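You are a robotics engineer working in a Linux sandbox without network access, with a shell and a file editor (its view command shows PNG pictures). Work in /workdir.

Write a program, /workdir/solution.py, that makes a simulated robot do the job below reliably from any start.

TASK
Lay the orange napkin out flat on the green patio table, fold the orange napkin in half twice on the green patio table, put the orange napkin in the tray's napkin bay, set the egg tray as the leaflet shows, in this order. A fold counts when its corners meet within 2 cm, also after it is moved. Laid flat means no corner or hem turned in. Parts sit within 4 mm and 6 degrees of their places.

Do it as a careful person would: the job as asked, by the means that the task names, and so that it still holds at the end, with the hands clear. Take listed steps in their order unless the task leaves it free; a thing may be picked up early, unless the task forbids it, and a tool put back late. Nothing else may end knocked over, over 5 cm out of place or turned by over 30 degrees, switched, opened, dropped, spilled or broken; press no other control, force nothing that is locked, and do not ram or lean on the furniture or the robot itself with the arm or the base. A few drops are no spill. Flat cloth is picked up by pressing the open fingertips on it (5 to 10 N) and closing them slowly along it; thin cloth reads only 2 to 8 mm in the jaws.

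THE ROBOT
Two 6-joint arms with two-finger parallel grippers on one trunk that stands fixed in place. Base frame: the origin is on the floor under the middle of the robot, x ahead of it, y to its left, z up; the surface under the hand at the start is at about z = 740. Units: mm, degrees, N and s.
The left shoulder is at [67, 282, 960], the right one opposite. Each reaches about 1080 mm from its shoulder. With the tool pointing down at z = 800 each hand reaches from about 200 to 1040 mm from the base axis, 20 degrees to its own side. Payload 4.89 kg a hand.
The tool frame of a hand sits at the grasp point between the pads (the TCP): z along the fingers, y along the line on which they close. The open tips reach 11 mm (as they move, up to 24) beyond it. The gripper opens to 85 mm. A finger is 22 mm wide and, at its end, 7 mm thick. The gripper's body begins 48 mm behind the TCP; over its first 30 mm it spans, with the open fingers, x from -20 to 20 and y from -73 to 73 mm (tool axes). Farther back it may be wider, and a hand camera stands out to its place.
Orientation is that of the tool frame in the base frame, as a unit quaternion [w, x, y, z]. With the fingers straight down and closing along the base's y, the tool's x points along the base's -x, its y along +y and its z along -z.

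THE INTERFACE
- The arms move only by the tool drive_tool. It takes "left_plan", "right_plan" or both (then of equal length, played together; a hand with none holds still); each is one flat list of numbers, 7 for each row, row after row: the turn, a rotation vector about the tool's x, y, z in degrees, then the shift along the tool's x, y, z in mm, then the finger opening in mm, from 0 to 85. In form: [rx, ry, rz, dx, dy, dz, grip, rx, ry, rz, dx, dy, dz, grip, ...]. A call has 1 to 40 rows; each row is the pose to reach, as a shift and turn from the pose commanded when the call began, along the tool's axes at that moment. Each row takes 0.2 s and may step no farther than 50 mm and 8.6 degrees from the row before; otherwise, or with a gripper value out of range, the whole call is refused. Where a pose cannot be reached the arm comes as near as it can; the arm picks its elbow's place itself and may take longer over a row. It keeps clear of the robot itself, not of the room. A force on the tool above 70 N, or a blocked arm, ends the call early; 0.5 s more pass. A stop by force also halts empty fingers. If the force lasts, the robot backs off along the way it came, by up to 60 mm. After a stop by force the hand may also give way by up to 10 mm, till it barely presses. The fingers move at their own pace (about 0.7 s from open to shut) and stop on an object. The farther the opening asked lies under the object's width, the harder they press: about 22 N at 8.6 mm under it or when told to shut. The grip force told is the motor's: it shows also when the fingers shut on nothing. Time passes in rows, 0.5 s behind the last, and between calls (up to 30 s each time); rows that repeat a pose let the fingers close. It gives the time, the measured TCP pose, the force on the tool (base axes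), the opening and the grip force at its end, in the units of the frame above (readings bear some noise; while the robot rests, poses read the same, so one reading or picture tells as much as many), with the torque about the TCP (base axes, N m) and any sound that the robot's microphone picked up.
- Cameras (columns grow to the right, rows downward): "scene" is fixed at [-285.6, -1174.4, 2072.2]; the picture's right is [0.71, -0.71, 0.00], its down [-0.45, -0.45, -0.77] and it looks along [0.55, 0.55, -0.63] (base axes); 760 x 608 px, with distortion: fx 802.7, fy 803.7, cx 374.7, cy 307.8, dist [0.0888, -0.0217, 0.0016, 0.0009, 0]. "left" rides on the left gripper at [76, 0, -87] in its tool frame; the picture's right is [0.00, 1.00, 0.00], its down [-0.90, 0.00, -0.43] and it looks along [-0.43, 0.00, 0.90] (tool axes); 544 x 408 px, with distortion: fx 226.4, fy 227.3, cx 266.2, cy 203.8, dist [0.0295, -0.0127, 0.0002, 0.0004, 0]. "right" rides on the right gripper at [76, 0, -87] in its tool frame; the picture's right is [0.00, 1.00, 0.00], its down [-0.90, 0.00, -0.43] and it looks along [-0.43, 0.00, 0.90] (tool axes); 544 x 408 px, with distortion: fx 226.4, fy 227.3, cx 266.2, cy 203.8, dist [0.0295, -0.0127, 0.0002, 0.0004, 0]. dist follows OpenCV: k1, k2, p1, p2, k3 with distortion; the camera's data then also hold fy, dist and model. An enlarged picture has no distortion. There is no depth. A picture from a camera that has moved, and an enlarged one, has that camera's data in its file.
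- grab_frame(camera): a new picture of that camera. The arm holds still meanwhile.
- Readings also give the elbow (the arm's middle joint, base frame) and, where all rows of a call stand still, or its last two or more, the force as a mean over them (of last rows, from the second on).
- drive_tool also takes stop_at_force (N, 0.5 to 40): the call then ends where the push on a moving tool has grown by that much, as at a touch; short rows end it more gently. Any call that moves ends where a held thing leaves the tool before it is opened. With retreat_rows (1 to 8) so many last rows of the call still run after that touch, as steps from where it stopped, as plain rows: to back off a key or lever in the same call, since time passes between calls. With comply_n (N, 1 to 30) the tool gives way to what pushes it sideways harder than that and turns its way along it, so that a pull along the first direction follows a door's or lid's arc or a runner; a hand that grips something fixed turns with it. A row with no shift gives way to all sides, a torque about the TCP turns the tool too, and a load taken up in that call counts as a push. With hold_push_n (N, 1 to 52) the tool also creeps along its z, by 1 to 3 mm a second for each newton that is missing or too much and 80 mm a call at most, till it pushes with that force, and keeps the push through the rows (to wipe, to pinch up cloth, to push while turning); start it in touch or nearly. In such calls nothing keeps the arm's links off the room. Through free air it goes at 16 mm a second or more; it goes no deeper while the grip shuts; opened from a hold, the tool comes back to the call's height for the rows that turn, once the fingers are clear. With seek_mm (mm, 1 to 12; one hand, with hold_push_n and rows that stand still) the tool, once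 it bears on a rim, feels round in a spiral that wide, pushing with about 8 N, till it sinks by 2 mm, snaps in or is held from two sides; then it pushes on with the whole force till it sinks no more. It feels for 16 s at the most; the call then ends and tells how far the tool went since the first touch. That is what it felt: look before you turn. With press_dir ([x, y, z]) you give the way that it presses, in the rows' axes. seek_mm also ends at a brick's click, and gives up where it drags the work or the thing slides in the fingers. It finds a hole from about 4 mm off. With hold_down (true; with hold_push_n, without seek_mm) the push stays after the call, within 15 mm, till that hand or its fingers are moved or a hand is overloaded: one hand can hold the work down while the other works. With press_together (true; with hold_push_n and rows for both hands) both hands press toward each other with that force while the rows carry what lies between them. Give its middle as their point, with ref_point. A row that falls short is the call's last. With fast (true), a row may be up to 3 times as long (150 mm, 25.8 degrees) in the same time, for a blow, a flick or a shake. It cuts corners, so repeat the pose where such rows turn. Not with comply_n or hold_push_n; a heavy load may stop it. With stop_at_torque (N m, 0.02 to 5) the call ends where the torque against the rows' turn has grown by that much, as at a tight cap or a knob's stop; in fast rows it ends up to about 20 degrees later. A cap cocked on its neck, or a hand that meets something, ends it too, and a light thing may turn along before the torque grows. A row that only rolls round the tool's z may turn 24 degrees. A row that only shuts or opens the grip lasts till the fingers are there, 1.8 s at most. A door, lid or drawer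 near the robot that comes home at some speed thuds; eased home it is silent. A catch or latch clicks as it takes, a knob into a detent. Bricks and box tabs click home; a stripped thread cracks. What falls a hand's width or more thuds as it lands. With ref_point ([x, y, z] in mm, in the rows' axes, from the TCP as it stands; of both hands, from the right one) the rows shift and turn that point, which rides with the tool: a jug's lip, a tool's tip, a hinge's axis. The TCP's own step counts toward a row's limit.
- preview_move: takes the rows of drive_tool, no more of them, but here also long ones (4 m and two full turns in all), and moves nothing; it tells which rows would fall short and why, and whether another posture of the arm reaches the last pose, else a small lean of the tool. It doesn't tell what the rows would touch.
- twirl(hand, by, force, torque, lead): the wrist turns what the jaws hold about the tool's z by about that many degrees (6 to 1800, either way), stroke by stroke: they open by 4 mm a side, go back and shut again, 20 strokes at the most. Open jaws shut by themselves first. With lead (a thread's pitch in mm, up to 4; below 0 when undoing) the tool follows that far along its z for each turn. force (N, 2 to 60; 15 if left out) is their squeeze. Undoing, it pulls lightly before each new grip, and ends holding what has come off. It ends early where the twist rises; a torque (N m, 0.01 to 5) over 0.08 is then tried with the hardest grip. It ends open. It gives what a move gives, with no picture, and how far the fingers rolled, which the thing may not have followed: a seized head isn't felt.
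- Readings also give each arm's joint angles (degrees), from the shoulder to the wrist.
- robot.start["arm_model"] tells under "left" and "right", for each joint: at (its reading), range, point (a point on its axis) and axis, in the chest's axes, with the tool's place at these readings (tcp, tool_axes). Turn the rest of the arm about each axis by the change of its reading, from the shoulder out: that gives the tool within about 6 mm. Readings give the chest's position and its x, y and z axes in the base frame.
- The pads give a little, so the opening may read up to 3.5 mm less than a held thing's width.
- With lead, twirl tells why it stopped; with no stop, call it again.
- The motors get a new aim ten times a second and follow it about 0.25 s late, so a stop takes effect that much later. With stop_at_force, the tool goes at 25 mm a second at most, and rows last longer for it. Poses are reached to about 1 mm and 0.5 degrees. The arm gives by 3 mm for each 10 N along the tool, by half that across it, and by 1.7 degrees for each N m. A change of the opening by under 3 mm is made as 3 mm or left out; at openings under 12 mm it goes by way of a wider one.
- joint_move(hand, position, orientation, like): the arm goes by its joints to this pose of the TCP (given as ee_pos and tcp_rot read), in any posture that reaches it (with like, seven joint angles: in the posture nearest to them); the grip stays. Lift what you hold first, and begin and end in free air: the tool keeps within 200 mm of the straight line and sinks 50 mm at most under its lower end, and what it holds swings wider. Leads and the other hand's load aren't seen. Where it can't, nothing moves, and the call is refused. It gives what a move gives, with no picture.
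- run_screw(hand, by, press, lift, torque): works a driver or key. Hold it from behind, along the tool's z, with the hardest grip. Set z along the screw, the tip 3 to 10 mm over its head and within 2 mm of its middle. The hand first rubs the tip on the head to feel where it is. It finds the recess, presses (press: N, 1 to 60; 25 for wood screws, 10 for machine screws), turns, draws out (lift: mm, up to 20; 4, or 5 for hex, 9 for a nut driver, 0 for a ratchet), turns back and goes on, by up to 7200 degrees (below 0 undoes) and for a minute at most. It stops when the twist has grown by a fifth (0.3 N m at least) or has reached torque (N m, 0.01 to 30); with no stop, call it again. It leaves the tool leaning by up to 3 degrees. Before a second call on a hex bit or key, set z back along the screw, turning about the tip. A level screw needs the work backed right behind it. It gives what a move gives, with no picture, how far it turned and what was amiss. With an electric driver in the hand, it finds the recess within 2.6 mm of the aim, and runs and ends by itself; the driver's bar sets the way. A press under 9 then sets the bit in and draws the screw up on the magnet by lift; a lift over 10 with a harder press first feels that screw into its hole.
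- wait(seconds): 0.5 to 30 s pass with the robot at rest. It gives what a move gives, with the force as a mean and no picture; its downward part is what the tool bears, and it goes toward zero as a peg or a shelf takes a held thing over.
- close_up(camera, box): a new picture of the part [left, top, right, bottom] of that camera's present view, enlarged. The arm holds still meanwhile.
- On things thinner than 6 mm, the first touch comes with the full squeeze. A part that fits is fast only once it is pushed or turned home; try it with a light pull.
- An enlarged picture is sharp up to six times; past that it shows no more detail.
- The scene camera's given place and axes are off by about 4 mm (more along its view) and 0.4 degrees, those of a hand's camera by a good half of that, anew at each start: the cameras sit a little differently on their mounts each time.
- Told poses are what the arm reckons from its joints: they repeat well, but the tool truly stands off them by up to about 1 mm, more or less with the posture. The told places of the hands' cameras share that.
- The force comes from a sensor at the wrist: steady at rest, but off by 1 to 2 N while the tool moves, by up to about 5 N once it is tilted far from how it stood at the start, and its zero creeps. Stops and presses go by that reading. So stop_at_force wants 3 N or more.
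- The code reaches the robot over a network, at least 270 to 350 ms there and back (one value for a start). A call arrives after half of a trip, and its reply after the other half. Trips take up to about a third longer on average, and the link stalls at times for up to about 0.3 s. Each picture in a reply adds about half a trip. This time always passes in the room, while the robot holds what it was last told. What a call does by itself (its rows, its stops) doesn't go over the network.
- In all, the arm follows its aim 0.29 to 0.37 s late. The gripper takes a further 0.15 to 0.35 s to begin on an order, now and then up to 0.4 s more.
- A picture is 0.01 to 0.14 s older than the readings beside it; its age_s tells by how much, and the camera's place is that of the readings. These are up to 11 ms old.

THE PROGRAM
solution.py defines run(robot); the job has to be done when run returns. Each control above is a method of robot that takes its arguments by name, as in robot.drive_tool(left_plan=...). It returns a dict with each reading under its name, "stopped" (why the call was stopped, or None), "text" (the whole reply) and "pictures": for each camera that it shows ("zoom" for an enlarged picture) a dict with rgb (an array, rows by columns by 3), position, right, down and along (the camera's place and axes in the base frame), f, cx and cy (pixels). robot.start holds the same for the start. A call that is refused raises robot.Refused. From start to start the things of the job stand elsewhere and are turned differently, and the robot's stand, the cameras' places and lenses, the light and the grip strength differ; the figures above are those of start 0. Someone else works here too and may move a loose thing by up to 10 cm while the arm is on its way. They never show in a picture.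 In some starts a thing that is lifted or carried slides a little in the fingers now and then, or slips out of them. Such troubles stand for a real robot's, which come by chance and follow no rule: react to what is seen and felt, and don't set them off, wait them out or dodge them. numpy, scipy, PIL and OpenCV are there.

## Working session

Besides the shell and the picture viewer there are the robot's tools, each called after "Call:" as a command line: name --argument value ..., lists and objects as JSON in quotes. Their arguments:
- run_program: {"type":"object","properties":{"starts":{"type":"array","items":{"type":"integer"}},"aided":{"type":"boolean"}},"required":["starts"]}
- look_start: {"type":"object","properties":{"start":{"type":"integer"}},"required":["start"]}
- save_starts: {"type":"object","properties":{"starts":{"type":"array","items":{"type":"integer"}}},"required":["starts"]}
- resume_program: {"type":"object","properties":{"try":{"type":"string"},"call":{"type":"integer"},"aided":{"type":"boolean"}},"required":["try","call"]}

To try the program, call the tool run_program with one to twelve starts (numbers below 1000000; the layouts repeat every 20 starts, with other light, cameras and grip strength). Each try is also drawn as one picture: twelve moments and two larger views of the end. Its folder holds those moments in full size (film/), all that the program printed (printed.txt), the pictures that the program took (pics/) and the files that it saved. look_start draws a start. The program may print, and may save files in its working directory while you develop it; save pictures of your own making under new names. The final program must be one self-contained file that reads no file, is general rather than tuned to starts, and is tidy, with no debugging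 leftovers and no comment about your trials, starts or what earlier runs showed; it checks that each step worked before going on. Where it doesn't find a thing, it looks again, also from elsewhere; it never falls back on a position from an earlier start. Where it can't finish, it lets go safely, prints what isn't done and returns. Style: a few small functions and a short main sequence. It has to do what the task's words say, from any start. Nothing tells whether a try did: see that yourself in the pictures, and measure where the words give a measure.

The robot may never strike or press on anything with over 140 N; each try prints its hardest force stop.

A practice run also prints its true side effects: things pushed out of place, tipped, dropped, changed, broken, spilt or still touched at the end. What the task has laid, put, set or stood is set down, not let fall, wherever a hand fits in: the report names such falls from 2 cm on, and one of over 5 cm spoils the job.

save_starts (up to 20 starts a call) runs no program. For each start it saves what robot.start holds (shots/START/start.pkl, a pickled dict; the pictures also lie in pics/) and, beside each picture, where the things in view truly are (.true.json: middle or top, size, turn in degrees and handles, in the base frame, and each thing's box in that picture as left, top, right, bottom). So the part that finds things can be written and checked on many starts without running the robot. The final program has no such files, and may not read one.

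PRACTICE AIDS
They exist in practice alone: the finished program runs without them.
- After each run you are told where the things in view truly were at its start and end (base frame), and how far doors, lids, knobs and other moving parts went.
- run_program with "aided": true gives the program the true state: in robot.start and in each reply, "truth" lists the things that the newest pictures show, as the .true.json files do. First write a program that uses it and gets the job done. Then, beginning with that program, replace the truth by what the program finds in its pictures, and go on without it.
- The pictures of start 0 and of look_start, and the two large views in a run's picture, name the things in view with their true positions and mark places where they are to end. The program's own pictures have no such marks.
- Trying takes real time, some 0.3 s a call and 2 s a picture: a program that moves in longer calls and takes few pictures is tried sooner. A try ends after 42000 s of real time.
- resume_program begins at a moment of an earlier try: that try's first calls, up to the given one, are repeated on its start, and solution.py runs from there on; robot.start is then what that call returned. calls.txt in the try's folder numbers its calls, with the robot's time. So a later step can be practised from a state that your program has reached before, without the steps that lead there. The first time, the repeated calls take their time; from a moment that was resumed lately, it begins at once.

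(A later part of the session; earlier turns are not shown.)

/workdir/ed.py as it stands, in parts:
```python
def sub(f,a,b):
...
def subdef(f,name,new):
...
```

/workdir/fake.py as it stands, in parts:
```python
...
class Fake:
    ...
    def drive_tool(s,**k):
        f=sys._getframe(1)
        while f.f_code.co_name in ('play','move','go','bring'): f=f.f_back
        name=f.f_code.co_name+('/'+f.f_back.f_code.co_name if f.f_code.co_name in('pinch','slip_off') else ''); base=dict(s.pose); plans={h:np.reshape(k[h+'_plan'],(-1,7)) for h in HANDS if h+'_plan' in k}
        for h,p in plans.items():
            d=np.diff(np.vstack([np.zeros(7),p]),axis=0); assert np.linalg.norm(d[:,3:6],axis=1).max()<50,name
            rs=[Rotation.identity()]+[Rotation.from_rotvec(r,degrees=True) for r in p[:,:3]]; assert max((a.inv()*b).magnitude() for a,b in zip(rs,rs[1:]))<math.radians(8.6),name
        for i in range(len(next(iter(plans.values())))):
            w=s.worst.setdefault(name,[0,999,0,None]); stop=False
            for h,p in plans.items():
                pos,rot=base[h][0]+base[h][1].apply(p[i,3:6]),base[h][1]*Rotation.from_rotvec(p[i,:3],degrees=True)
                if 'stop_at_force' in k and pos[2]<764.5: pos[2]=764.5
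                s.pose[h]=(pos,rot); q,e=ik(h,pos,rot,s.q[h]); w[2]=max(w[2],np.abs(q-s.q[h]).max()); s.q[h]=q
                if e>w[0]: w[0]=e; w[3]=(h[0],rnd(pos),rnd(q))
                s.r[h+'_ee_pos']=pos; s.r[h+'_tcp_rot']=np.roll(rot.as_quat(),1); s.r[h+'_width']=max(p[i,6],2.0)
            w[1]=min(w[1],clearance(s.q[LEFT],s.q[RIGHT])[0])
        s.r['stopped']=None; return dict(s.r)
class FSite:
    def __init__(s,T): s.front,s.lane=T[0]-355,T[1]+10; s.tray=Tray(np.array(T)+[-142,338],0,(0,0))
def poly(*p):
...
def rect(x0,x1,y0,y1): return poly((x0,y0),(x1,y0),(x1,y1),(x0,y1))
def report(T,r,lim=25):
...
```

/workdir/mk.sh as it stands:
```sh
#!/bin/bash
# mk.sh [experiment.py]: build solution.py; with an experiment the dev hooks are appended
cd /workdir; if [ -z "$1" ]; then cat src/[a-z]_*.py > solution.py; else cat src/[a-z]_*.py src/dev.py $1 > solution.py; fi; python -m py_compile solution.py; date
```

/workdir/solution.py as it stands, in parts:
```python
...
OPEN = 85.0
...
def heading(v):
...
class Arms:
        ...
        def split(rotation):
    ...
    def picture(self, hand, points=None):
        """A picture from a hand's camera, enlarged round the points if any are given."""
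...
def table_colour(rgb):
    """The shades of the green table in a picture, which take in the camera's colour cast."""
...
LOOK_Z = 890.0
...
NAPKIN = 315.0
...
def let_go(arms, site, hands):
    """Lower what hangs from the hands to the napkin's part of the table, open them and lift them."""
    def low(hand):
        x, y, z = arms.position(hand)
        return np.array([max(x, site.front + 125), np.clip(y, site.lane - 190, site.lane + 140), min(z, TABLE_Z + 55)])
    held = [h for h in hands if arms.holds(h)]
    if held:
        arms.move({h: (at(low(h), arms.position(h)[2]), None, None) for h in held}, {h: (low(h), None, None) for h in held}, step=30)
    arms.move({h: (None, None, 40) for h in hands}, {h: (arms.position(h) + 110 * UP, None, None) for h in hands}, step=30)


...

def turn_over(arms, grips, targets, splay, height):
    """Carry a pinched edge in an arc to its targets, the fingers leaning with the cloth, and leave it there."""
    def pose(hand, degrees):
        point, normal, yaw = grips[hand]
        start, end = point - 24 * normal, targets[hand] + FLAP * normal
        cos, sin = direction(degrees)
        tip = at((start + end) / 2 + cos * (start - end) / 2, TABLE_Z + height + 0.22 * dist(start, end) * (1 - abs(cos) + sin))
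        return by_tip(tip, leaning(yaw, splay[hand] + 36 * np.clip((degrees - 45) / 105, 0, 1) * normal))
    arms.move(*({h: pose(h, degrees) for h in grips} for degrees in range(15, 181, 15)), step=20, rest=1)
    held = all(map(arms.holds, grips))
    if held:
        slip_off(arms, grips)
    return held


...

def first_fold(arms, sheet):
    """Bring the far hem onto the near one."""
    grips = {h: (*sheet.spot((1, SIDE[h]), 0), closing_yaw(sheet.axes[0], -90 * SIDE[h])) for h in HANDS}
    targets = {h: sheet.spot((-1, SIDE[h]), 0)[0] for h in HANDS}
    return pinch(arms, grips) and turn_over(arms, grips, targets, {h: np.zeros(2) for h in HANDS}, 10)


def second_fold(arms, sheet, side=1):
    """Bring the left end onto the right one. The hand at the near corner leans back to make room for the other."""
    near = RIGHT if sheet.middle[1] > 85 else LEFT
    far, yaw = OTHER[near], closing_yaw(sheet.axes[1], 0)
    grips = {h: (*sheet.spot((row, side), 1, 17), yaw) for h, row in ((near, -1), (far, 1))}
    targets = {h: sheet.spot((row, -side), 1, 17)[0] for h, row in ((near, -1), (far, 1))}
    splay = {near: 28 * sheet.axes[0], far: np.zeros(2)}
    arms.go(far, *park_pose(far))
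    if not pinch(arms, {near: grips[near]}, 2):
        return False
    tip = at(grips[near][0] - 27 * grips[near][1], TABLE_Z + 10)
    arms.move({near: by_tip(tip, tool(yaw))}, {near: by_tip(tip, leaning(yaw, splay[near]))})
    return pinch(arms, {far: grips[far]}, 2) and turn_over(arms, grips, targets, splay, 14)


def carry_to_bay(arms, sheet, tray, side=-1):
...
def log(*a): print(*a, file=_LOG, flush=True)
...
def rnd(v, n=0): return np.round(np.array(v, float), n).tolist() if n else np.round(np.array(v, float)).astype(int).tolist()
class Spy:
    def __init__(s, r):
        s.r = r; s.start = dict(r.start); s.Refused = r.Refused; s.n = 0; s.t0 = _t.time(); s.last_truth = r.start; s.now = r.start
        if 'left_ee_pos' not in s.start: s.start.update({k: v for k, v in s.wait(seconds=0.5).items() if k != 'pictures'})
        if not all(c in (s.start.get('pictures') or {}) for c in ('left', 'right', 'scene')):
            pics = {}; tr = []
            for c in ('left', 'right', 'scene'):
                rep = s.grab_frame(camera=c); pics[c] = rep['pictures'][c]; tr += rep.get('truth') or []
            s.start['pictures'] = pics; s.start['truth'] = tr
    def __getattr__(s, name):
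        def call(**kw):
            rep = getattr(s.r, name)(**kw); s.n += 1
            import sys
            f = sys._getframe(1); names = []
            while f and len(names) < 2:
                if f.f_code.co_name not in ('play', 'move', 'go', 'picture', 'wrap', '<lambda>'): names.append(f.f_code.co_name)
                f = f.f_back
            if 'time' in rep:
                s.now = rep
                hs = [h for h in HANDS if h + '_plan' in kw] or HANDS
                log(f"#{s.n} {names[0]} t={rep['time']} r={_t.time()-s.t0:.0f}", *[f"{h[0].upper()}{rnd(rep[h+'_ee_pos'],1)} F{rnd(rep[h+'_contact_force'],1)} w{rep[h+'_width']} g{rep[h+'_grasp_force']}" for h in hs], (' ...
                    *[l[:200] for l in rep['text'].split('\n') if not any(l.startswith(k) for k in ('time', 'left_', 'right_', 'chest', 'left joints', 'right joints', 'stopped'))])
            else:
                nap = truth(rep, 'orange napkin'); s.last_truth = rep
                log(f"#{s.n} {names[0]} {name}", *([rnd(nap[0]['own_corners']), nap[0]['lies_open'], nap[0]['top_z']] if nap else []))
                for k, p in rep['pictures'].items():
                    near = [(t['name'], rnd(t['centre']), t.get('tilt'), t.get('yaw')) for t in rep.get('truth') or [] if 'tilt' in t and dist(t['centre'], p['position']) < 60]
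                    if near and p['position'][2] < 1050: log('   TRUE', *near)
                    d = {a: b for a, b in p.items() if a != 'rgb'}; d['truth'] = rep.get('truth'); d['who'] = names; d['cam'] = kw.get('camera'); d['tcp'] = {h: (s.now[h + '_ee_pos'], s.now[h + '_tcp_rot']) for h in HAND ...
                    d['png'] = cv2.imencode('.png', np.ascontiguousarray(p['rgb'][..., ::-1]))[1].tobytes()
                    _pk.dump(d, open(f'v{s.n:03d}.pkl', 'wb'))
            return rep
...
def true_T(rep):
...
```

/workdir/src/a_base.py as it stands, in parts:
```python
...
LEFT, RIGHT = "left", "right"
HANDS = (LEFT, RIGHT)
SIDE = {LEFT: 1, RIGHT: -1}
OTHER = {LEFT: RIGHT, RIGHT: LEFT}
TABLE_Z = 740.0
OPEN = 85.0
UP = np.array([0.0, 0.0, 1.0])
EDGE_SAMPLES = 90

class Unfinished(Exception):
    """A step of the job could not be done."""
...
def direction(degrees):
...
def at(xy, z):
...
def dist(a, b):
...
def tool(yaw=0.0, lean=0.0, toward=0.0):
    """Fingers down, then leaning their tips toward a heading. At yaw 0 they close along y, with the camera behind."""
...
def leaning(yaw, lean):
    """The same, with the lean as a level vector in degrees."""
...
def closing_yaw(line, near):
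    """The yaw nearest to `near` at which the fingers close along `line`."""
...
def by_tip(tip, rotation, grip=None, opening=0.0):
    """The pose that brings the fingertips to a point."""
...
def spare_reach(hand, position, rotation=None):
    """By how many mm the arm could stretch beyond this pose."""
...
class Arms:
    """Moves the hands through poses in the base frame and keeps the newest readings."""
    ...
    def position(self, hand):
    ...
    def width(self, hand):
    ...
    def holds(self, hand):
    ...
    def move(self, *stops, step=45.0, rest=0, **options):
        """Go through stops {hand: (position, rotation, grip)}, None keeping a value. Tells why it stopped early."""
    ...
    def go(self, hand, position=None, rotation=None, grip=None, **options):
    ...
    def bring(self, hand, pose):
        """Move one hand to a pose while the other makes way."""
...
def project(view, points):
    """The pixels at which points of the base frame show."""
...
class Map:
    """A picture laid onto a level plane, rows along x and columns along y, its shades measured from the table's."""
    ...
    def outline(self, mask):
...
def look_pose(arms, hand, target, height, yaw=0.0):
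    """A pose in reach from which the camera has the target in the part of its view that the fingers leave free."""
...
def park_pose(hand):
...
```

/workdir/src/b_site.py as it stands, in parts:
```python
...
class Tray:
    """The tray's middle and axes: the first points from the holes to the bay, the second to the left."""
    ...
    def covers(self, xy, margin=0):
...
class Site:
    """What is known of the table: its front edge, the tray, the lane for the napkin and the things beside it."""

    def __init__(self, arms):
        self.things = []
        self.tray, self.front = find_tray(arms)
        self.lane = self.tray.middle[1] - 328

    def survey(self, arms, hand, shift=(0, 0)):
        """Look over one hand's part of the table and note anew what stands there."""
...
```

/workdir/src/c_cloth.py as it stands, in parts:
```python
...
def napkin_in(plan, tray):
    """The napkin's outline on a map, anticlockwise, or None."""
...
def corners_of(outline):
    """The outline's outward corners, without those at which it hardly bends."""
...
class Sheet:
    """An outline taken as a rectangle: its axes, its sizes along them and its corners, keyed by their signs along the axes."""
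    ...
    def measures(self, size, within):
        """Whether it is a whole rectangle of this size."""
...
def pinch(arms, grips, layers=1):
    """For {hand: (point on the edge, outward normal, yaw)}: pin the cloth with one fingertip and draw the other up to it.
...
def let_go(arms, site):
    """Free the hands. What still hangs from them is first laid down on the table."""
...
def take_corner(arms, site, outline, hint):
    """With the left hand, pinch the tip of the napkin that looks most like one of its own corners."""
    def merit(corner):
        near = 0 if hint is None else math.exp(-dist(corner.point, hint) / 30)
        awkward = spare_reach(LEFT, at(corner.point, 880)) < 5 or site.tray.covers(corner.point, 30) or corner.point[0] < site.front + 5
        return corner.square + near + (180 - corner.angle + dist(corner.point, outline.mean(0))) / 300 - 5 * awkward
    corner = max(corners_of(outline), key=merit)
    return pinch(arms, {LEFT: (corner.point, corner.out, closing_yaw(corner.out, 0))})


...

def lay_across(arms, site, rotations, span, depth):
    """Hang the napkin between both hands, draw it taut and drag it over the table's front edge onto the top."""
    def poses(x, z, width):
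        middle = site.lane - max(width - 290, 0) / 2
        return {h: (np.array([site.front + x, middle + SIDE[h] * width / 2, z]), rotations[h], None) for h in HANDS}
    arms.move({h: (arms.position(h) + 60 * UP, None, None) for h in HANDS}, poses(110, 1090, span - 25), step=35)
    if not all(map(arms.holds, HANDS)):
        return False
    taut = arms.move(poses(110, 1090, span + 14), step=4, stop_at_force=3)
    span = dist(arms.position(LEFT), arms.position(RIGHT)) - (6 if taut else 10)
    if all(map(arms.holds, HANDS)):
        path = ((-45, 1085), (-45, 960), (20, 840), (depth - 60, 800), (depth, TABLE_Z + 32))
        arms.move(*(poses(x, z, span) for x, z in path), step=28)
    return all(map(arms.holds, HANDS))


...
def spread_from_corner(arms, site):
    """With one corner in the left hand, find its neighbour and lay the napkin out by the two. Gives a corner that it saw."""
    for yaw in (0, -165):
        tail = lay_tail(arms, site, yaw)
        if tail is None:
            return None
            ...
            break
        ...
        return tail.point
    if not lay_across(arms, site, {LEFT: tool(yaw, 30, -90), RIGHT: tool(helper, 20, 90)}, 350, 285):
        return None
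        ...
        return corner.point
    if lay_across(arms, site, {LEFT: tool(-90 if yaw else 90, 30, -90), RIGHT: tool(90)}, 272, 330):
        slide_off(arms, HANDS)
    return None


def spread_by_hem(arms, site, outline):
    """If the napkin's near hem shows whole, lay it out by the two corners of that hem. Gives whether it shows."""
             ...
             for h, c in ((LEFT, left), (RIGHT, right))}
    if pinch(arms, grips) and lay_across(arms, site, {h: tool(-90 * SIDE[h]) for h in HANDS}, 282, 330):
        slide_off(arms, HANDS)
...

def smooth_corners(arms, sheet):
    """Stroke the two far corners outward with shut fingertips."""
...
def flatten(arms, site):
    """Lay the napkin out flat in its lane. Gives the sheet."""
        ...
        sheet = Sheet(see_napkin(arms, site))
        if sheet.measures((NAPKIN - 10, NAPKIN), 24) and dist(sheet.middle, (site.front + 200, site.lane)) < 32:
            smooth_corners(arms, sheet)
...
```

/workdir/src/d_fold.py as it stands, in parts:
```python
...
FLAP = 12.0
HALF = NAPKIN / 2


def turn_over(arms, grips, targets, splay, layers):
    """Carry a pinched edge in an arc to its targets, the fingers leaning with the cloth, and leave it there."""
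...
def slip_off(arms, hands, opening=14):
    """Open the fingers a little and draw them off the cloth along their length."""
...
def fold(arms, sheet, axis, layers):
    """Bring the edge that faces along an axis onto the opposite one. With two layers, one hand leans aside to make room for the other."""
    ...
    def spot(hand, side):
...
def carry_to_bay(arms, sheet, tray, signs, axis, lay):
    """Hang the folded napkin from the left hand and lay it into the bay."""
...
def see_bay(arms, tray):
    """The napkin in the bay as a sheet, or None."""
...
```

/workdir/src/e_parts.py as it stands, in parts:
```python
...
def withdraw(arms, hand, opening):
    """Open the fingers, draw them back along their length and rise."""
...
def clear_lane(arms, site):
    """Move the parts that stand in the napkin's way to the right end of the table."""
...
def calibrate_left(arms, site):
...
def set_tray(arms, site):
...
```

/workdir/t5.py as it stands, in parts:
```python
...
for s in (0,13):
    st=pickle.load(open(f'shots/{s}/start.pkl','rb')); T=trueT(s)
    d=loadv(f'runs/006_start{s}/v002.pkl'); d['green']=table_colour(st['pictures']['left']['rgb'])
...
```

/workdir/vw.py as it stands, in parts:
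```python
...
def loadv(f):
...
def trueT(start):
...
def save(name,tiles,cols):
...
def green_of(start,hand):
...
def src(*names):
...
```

```bash
cd /workdir; python - <<'E'
from ed import *
sub('B','''        self.lane = self.tray.middle[1] - 328
''','''        self.lane = self.tray.middle[1] - 328
        self.spread = np.array([0.88 * self.front + 246, self.lane])
''')
sub('B','its front edge, the tray, the lane for the napkin and the things beside it."""','its front edge, the tray, the lane and the spot for the napkin, and the things beside it."""')
subdef('C','lay_across','''
def lay_across(arms, site, rotations, span, beyond):
    """Hang the napkin between both hands, draw it taut and drag it over the table's front edge to so far beyond its spot."""
    def poses(x, z, width):
        middle = site.lane - max(width - 290, 0) / 2
        return {h: (np.array([x, middle + SIDE[h] * width / 2, z]), rotations[h], None) for h in HANDS}
    front, end = site.front, site.spread[0] + beyond
    arms.move({h: (arms.position(h) + 60 * UP, None, None) for h in HANDS}, poses(front + 110, 1090, span - 25), step=35)
    if not all(map(arms.holds, HANDS)):
        return False
    taut = arms.move(poses(front + 110, 1090, span + 14), step=4, stop_at_force=3)
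    span = dist(arms.position(LEFT), arms.position(RIGHT)) - (6 if taut else 10)
    if all(map(arms.holds, HANDS)):
        path = ((front - 45, 1085), (front - 45, 960), (front + 20, 840), (end - 60, 800), (end, TABLE_Z + 32))
        arms.move(*(poses(x, z, span) for x, z in path), step=28)
    return all(map(arms.holds, HANDS))
''')
sub('C','350, 285)','350, 90)'); sub('C','272, 330)','272, 130)'); sub('C','282, 330)','282, 130)')
sub('C','dist(sheet.middle, (site.front + 200, site.lane)) < 32','dist(sheet.middle, site.spread) < 32')
sub('C','''    corner = max(corners_of(outline), key=merit)
''','''    if site.tray.covers(outline.mean(0)):
        return pinch(arms, {LEFT: (outline.mean(0) + [0, 13], direction(90), 0)})
    corner = max(corners_of(outline), key=merit)
''')
subdef('D','turn_over','''
def turn_over(arms, grips, targets, splay, height):
    """Carry a pinched edge in an arc to its targets, the fingers leaning with the cloth, and leave it there."""
    def pose(hand, degrees, lean):
        point, normal, yaw = grips[hand]
        start, end = point - 24 * normal, targets[hand] + FLAP * normal
        cos, sin = direction(degrees)
        tip = at((start + end) / 2 + cos * (start - end) / 2, TABLE_Z + height + 0.22 * dist(start, end) * (1 - abs(cos) + sin))
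        return by_tip(tip, leaning(yaw, splay[hand] + lean * np.clip((degrees - 45) / 105, 0, 1) * normal))
    leans = {h: next((lean for lean in (36, 30, 24) if spare_reach(h, *pose(h, 180, lean)[:2]) < CRAMPED), 18) for h in grips}
    arms.move(*({h: pose(h, degrees, leans[h]) for h in grips} for degrees in range(15, 181, 15)), step=20, rest=1)
    if all(map(arms.holds, grips)):
        slip_off(arms, grips)
''')
sub('A','OPEN = 85.0\n','OPEN = 85.0\nCRAMPED = 640.0  # with more reach than this to spare, an arm is folded up as far as it goes\n')
subdef('D','fold','''
def first_fold(arms, sheet):
    """Bring the far hem onto the near one."""
    grips = {h: (*sheet.spot((1, SIDE[h]), 0), closing_yaw(sheet.axes[0], -90 * SIDE[h])) for h in HANDS}
    if pinch(arms, grips):
        turn_over(arms, grips, {h: sheet.spot((-1, SIDE[h]), 0)[0] for h in HANDS}, {h: np.zeros(2) for h in HANDS}, 10)


def second_fold(arms, sheet):
    """Bring the left end onto the right one. The hand at the near corner leans back to make room for the other."""
    near = RIGHT if sheet.middle[1] > 105 else LEFT
    far, yaw = OTHER[near], closing_yaw(sheet.axes[1], 0)
    rows, splay = {near: -1, far: 1}, {near: 26 * sheet.axes[0], far: np.zeros(2)}
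    grips = {h: (*sheet.spot((rows[h], 1), 1), yaw) for h in HANDS}
    arms.go(far, *park_pose(far))
    if not pinch(arms, {near: grips[near]}, 2):
        return
    tip = at(grips[near][0] - 27 * grips[near][1], TABLE_Z + 10)
    arms.move({near: by_tip(tip, tool(yaw))}, {near: by_tip(tip, leaning(yaw, splay[near]))})
    if pinch(arms, {far: grips[far]}, 2):
        turn_over(arms, grips, {h: sheet.spot((rows[h], -1), 1)[0] for h in HANDS}, splay, 13)
''')
open('src/d_fold.py','a').write('''

def try_fold(arms, site, fold, sheet, size):
    """Make a fold, again if the sheet was left as it lay. Gives the folded sheet, or None if it is not of that size."""
    for _ in range(3):
        fold(arms, sheet)
        let_go(arms, site)
        before, sheet = sheet, Sheet(see_napkin(arms, site))
        if sheet.measures(size, FOLD_TOLERANCE):
            return sheet
        if not sheet.measures(before.size, FOLD_TOLERANCE) or dist(sheet.middle, before.middle) > 30:
            break
    return None


def stow_napkin(arms, site):
    """Lay the napkin flat, fold it twice and put it into the bay, beginning anew when a step goes wrong."""
    for _ in range(ATTEMPTS):
        sheet = flatten(arms, site)
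        sheet = try_fold(arms, site, first_fold, sheet, (HALF, NAPKIN))
        sheet = sheet and try_fold(arms, site, second_fold, sheet, (HALF, HALF))
        if sheet:
            carry_to_bay(arms, sheet, site.tray, *CARRY)
            let_go(arms, site)
            sheet = see_bay(arms, site.tray)
            if sheet:
                return
    raise Unfinished("the napkin is not folded and in its bay")
''')
sub('fake'.join(['../','']) if 0 else 'D','HALF = NAPKIN / 2\n','HALF = NAPKIN / 2\nFOLD_TOLERANCE = 14.0\nATTEMPTS = 4\n')
E
cat > src/f_main.py <<'E'


# ---------------------------------------------------------------- the job

def leave(arms, site):
    """Set down whatever is still held and take the hands away."""
    for hand in HANDS:
        if arms.holds(hand) and arms.width(hand) > 10:
            arms.go(hand, at(arms.position(hand), TABLE_Z + 20), step=4, stop_at_force=3)
            withdraw(arms, hand, arms.width(hand) + 15)
    if site:
        let_go(arms, site)
    arms.move({h: park_pose(h) for h in HANDS})


def run(robot):
    arms, site = Arms(robot), None
    try:
        site = Site(arms)
        calibrate_left(arms, site)
        clear_lane(arms, site)
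        stow_napkin(arms, site)
        set_tray(arms, site)
    except (Unfinished, robot.Refused) as trouble:
        print("Not finished:", trouble)
    leave(arms, site)
E
sed -i 's/s.tray=Tray(np.array(T)/s.spread=np.array([.88*s.front+246,s.lane]); s.tray=Tray(np.array(T)/; s/s.r\[h+._width.\]=max(p\[i,6\],2.0)/s.r[h+"_width"]=max(p[i,6],2.0*("smooth" not in name))/; s/^def ik_unused//' fake.py
sed -i 's/s.pose\[h\]=(pos,rot); q,e=ik(h,pos,rot,s.q\[h\]);/s.pose[h]=(pos,rot); q,e=ik(h,pos,rot,s.q[h]); sp=spare_reach(h,pos,rot); q=s.q[h] if e>20 else q; e=max(-sp+8,sp-650,e if 10<sp<640 else 0);/' fake.py
cat > /tmp/k.py <<'E'
exec(open('/workdir/fake.py').read())
DRAG=50
for T in [(680,120),(680,70),(730,-80),(830,120),(880,-80),(880,120)]:
    s=FSite(T); f,l=s.front,s.lane; m=s.spread[0]
    for flip in (0,1):
        r=Fake(); a=Arms(r); a.move({h:park_pose(h) for h in HANDS})
        outs=[poly((f+125,l-100),(f+220,l-10),(f+150,l+250),(f+30,l-10))[::1] , poly((f+40,l-10),(f+290,l-210),(f+290,l+160))]
        if flip: outs.insert(0,poly((f+125,l-60),(f+220,l-30),(f+150,l+250),(f+30,l-30)))
        def see_napkin(arms,site):
            low, high = np.array([site.front - 25, site.lane - 260]), np.array([site.front + 450, site.lane + 220]); busy=arms.holds(LEFT)
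            pose=look_pose(arms,RIGHT if busy else LEFT,at((low + high) / 2 - [40 * busy, 70 * busy], TABLE_Z),520)
            arms.move({RIGHT:pose}) if busy else arms.bring(LEFT,pose)
            return outs.pop(0) if busy else None
        see_napkin(a,s); take_corner(a,s,rect(f+150,f+300,l-80,l+80),None); spread_from_corner(a,s); let_go(a,s); see_napkin(a,s)
        if not flip:
            flat=rect(m-157,m+158,l-157,l+158)
            spread_by_hem(a,s,flat); let_go(a,s); see_napkin(a,s); smooth_corners(a,Sheet(flat)); see_napkin(a,s)
            first_fold(a,Sheet(flat)); let_go(a,s); see_napkin(a,s); second_fold(a,Sheet(rect(m-157,m,l-157,l+158))); let_go(a,s)
            for v in (((0,1),1,0),((-1,-1),0,-135),((-1,0),0,180),((1,1),1,45)):
                see_napkin(a,s); carry_to_bay(a,Sheet(rect(m-157,m,l-157,l)),s.tray,*v); let_go(a,s)
        report((T,flip),r)
E
python /tmp/k.py | sed 's/\.0//g'
```

```text
((680, 120), 0) 
    turn_over: err 2 ('l', [379, 272, 773], [3, 18, 158, 194, 91, -87]) clear 34 dq 7 
    slip_off/turn_over: err 7 ('l', [370, 272, 797], [3, 9, 159, 186, 91, -87]) clear 34 dq 8
((680, 120), 1) 
    lay_tail: err 209 ('l', [450, 474, 880], [-8, -15, 117, 93, 42, -175]) clear 351 dq 9 
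    lay_across: err 209 ('l', [450, 474, 910], [-8, -15, 117, 93, 42, -175]) clear 59 dq 47
((680, 70), 0)
((680, 70), 1) 
    lay_tail: err 181 ('l', [450, 424, 880], [-9, -13, 121, 99, 44, -175]) clear 314 dq 7 
    lay_across: err 181 ('l', [450, 424, 940], [-9, -13, 121, 99, 44, -175]) clear 83 dq 55
((730, -80), 0)
((730, -80), 1) 
    lay_tail: err 54 ('l', [500, 274, 880], [-10, 3, 127, 123, 53, -175]) clear 197 dq 8 
    lay_across: err 54 ('l', [500, 274, 940], [-10, 3, 127, 123, 53, -175]) clear 200 dq 9
((830, 120), 0) 
    release: err 35 ('l', [838, 458, 1006], [-11, 68, 13, 56, 95, -100]) clear 41 dq 30 
    slip_off/carry_to_bay: err 2 ('l', [838, 458, 896], [-11, 66, 20, 62, 95, -100]) clear 437 dq 4
((830, 120), 1) 
    lay_tail: err 150 ('l', [600, 474, 880], [-8, 7, 99, 97, 43, -175]) clear 378 dq 12 
    lay_across: err 150 ('l', [600, 474, 910], [-8, 7, 99, 97, 43, -175]) clear 64 dq 37 
    release: err 4 ('r', [830, -8, 982], [19, 62, 18, 80, 90, -71]) clear 243 dq 21
((880, -80), 0) 
    release: err 95 ('l', [888, 258, 1006], [2, 78, 10, 63, 89, -88]) clear 46 dq 29 
    carry_to_bay: err 33 ('l', [876, 258, 784], [2, 78, 10, 63, 89, -88]) clear 181 dq 16 
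    slip_off/carry_to_bay: err 64 ('l', [888, 258, 896], [2, 78, 10, 63, 89, -88]) clear 388 dq 3
((880, -80), 1) 
    lay_tail: err 26 ('l', [650, 274, 880], [-11, 24, 105, 121, 55, -175]) clear 279 dq 13 
    lay_across: err 26 ('l', [650, 274, 910], [-11, 24, 105, 121, 55, -175]) clear 195 dq 8
((880, 120), 0) 
    slide_off: err 14 ('r', [874, -8, 872], [18, 78, 2, 80, 90, -72]) clear 188 dq 11 
    release: err 82 ('l', [888, 458, 1006], [-11, 77, 14, 66, 95, -100]) clear 41 dq 30 
    pinch/first_fold: err 3 ('r', [858, -11, 893], [19, 68, 19, 87, 90, -71]) clear 199 dq 20 
    carry_to_bay: err 19 ('l', [876, 458, 784], [-11, 77, 14, 66, 95, -100]) clear 336 dq 10 
    slip_off/carry_to_bay: err 51 ('l', [888, 458, 896], [-11, 77, 14, 66, 95, -100]) clear 446 dq 6
((880, 120), 1) 
    lay_tail: err 135 ('l', [650, 474, 880], [-9, 14, 92, 96, 43, -175]) clear 393 dq 10 
    lay_across: err 135 ('l', [650, 474, 940], [-9, 14, 92, 96, 43, -175]) clear 74 dq 39 
    slide_off: err 14 ('r', [874, -8, 872], [18, 78, 2, 80, 90, -72]) clear 243 dq 11 
    release: err 41 ('r', [874, -8, 982], [18, 78, 2, 80, 90, -72]) clear 216 dq 21
```

```bash
cd /workdir; python - <<'E'
from ed import *
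sub('C','(0, -165)','(0, -125)')
sub('C','''            arms.move({h: (None, None, 40) for h in hands}, {h: (arms.position(h) + 110 * UP, None, None) for h in hands}, step=30)
''','''            arms.move({h: (None, None, 40) for h in hands}, {h: (np.maximum(arms.position(h), [0, -999, 880]), None, None) for h in hands}, step=30)
''')
sub('C','np.maximum(arms.position(h), [0, -999, 880])','at(arms.position(h), max(arms.position(h)[2], LOOK_Z))')
sub('dev',"s.n = 0;","s.n = 0; s.limit = 1e9;")
sub('dev',"            rep = getattr(s.r, name)(**kw); s.n += 1\n","            if _t.time() - s.t0 > s.limit: s.limit = 1e9; raise Unfinished('dev time limit')\n            rep = getattr(s.r, name)(**kw); s.n += 1\n")
sub('dev',"d['who'] = names;","d['who'] = names; d['green'] = table_colour(s.start['pictures'][kw['camera']]['rgb']) if 'green' not in s.start and kw['camera'] in (s.start.get('pictures') or {}) else None;")
import pickle
sig={tuple(pickle.load(open(f'shots/{s}/start.pkl','rb'))['left_ee_pos']):s for s in range(20)}
open('e12.py','w').write('SIG='+repr(sig)+'''
DRAG=50; ATTEMPTS=2; FOLD_TOLERANCE=24.
def SNAP(arms):
    arms.robot.grab_frame(camera='scene')
_slip=slip_off
def run(robot):
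    global CARRY
    s=SIG[min(SIG,key=lambda k:np.linalg.norm(np.array(k)-robot.start['left_ee_pos']))]
    CARRY=(((0,1),1,0),((-1,-1),0,-135),((-1,0),0,180),((1,1),1,45))[{1:0,3:0,11:0,6:1,5:1,8:1,4:2,7:2,15:2,9:3,14:3,17:3}[s]]
    robot=Spy(robot); arms=Arms(robot); T=true_T(robot.start); site=None
    log('start',s,T,CARRY)
    def guarded(name,f,limit):
        robot.limit=_t.time()-robot.t0+limit
        try: f(); print(name,'ok',end='; ')
        except Unfinished as e: log('UNFINISHED',e); print(name,e,end='; ')
        except Exception:
            import traceback; log(traceback.format_exc()); print(name,'crash',end='; ')
        robot.limit=1e9
    site=Site(arms); log('site',rnd(site.tray.middle-T[:2],1),heading(site.tray.axes[0]),site.front-T[0])
    guarded('clear',lambda:(calibrate_left(arms,site),clear_lane(arms,site)),1200); log('cal',arms.mount_error)
    guarded('napkin',lambda:stow_napkin(arms,site),3900); leave(arms,site)
    guarded('tray',lambda:set_tray(arms,site),2400); leave(arms,site)
    c=site.tray.spot((-60,0))
    arms.bring(LEFT,(at(c+[-110,0],960),tool(0,20,0),OPEN)); arms.picture(LEFT,np.array([at(c+[x,y],z) for x in (-100,200) for y in (-120,120) for z in (720,850)]))
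    log('END',[(t['name'],rnd(np.array(t['centre'])-at(T[:2]+[-142,338],0)),t['tilt']) for t in robot.last_truth.get('truth') or [] if 'tilt' in t])
''')
E
python /tmp/k.py | sed 's/\.0//g' | grep -v carry; ./mk.sh e12.py; python -m pyflakes solution.py 2>/dev/null | head; cat > /tmp/u.py <<'E'
import ast,builtins,sys
t=ast.parse(open('/workdir/solution.py').read()); d=set(dir(builtins))
for n in ast.walk(t):
    if isinstance(n,(ast.FunctionDef,ast.ClassDef)): d.add(n.name)
    elif isinstance(n,ast.Name) and isinstance(n.ctx,ast.Store): d.add(n.id)
    elif isinstance(n,ast.arg): d.add(n.arg)
    elif isinstance(n,ast.alias): d.add((n.asname or n.name).split('.')[0])
    elif isinstance(n,ast.ExceptHandler) and n.name: d.add(n.name)
u={n.id for n in ast.walk(t) if isinstance(n,ast.Name) and isinstance(n.ctx,ast.Load)}|{n.attr for n in ast.walk(t) if isinstance(n,ast.Attribute)}
print('undefined',{n.id for n in ast.walk(t) if isinstance(n,ast.Name)}-d)
print('unused',[n.name for n in ast.walk(t) if isinstance(n,(ast.FunctionDef,ast.ClassDef)) and n.name not in u and not n.name.startswith('__')],[x.id for n in t.body if isinstance(n,ast.Assign) for x in ast.walk(n.targets[0]) if isinstance(x,ast.Name) and x.id not in u])
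E
cp /tmp/u.py undef.py; python undef.py
```

```text
((680, 120), 0) 
    turn_over: err 2 ('l', [379, 272, 773], [3, 18, 158, 194, 91, -87]) clear 34 dq 7 
    slip_off/turn_over: err 7 ('l', [370, 272, 797], [3, 9, 159, 186, 91, -87]) clear 34 dq 8
((680, 120), 1)
((680, 70), 0)
((680, 70), 1)
((730, -80), 0)
((730, -80), 1)
((830, 120), 0) 
    release: err 2 ('l', [838, 458, 896], [-11, 66, 20, 62, 95, -100]) clear 40 dq 20 
((830, 120), 1)
((880, -80), 0) 
    release: err 64 ('l', [888, 258, 896], [2, 78, 10, 63, 89, -88]) clear 46 dq 23 
((880, -80), 1)
((880, 120), 0) 
    slide_off: err 14 ('r', [874, -8, 872], [18, 78, 2, 80, 90, -72]) clear 188 dq 11 
    release: err 51 ('l', [888, 458, 896], [-11, 77, 14, 66, 95, -100]) clear 40 dq 31 
    pinch/first_fold: err 3 ('r', [858, -11, 893], [19, 68, 19, 87, 90, -71]) clear 199 dq 20 
((880, 120), 1) 
    slide_off: err 14 ('r', [874, -8, 872], [18, 78, 2, 80, 90, -72]) clear 243 dq 11 
    release: err 17 ('r', [874, -8, 890], [18, 78, 2, 80, 90, -72]) clear 236 dq 31
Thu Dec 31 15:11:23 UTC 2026
undefined set()
unused ['best_blob', 'force'] ['_slip']
```

```bash
cd /workdir; cat > /tmp/a.py <<'E'
exec(open('vw.py').read()); src('b_site','c_cloth')
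L=[]
def log(*a): L.append(a)
tiles=[]
for run,ns in (('007_start0',(2,10,28,64)),('007_start10',(2,19,35,45)),('007_start13',(2,22,40,50)),('007_start19',(10,19,28,38)),('013_start19',(10,19)),('007_start6',(10,57))):
    s=int(run.split('start')[1]); T=trueT(s); tray=Tray(T[:2]+[-142,338],0,(0,0)); f,l=T[0]-355,T[1]+10
    for n in ns:
        d=loadv(f'runs/{run}/v{n:03d}.pkl'); d['green']=green_of(s,d.get('cam') or ('left' if d['position'][1]>l-40 else 'right'))
        m=Map(d,(f-60,l-330),(f+520,l+330)); o=napkin_in(m,tray); sh=Sheet(o)
        px=project(d,np.dstack([m.xy,np.full(m.xy.shape[:2],740.)])).astype(np.float32); im=cv2.remap(d['rgb'],px,None,1)
        cv2.polylines(im,[(o-m.low)[:,::-1].astype(np.int32)],True,(0,0,255),2); tiles.append(cv2.resize(im[:470,70:560][::-1,::-1],None,fx=.62,fy=.62,interpolation=3))
        if sh.area>40000 and sh.gap<40: print(run,n,L[-1][1:],[t['own_corners'] for t in d['truth'] if 'napkin' in t['name'] and 'own_corners' in t][:0],sh.measures((305,315),24),sh.measures((315,315),12),sh.measures((157.5,315),14))
save('v/a.png',tiles,5)
E
python /tmp/a.py | sed 's/\.0//g'
```

```text
007_start0 64 ([319, 319], 'area', 0.983, 'gap', 20, 'turn', 0, [[494, -81], [490, 238], [804, -83], [805, 227]]) [] True False False
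007_start10 35 ([322, 318], 'area', 0.998, 'gap', 13, 'turn', -1, [[482, 16], [487, 331], [796, 12], [805, 326]]) [] True True False
007_start10 45 ([320, 323], 'area', 108, 'gap', 17, 'turn', 2, [[500, -8], [489, 315], [812, 9], [805, 324]]) [] True False False
007_start13 40 ([318, 310], 'area', 0.878, 'gap', 23, 'turn', -1, [[396, -192], [404, 118], [711, -186], [714, 98]]) [] False False False
007_start13 50 ([315, 316], 'area', 0.963, 'gap', 14, 'turn', 0, [[396, -189], [395, 126], [701, -190], [700, 117]]) [] True True False
007_start19 28 ([319, 317], 'area', 0.977, 'gap', 24, 'turn', 0, [[393, -144], [396, 172], [712, -142], [704, 168]]) [] True False False
007_start19 38 ([316, 320], 'area', 0.981, 'gap', 16, 'turn', 0, [[395, -136], [396, 181], [707, -137], [706, 171]]) [] True True False
013_start19 10 ([319, 323], 'area', 1, 'gap', 12, 'turn', 0, [[387, -134], [389, 186], [706, -134], [704, 175]]) [] True True False
013_start19 19 ([161, 327], 'area', 0.517, 'gap', 7, 'turn', -1, [[387, -137], [390, 186], [547, -142], [551, 185]]) [] False False True
```

View /workdir/v/a.png

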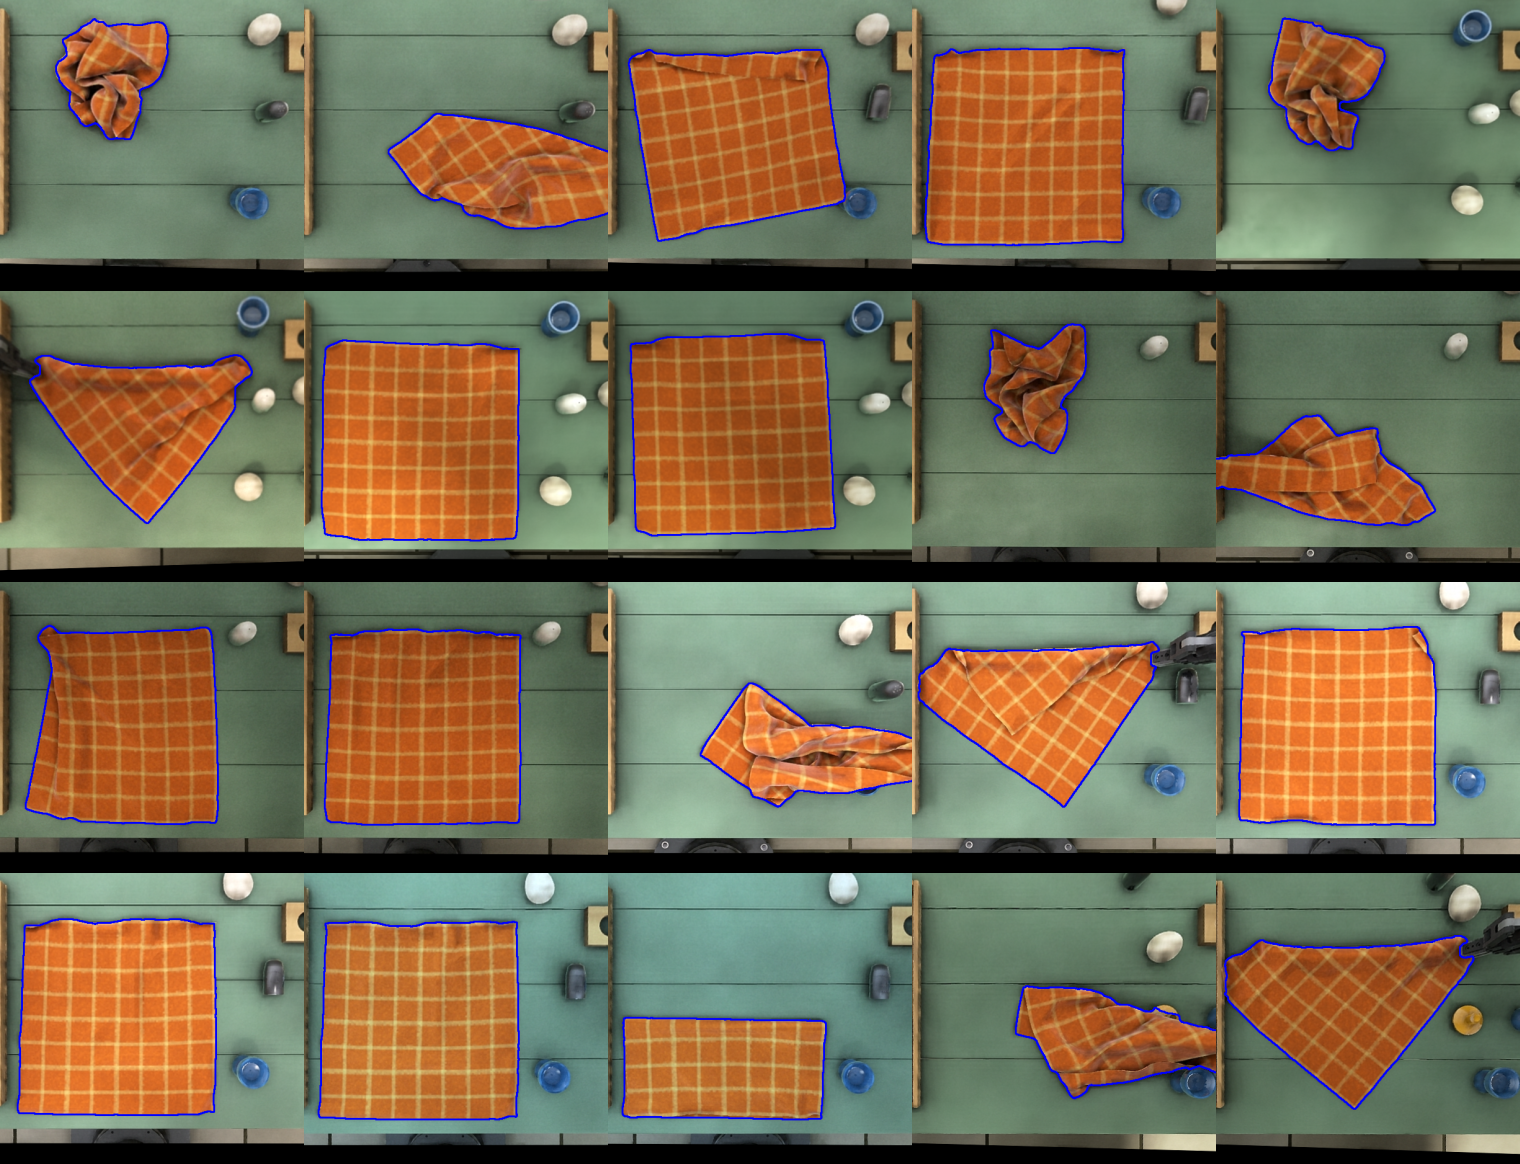

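```bash
cd /workdir && wc -l src/*.py dev.py e12.py && cat src/a_base.py
```

```text
  331 src/a_base.py
  141 src/b_site.py
  244 src/c_cloth.py
  114 src/d_fold.py
   45 src/dev.py
  353 src/e_parts.py
   26 src/f_main.py
   25 e12.py
 1279 totalwc: dev.py: No such file or directory
```

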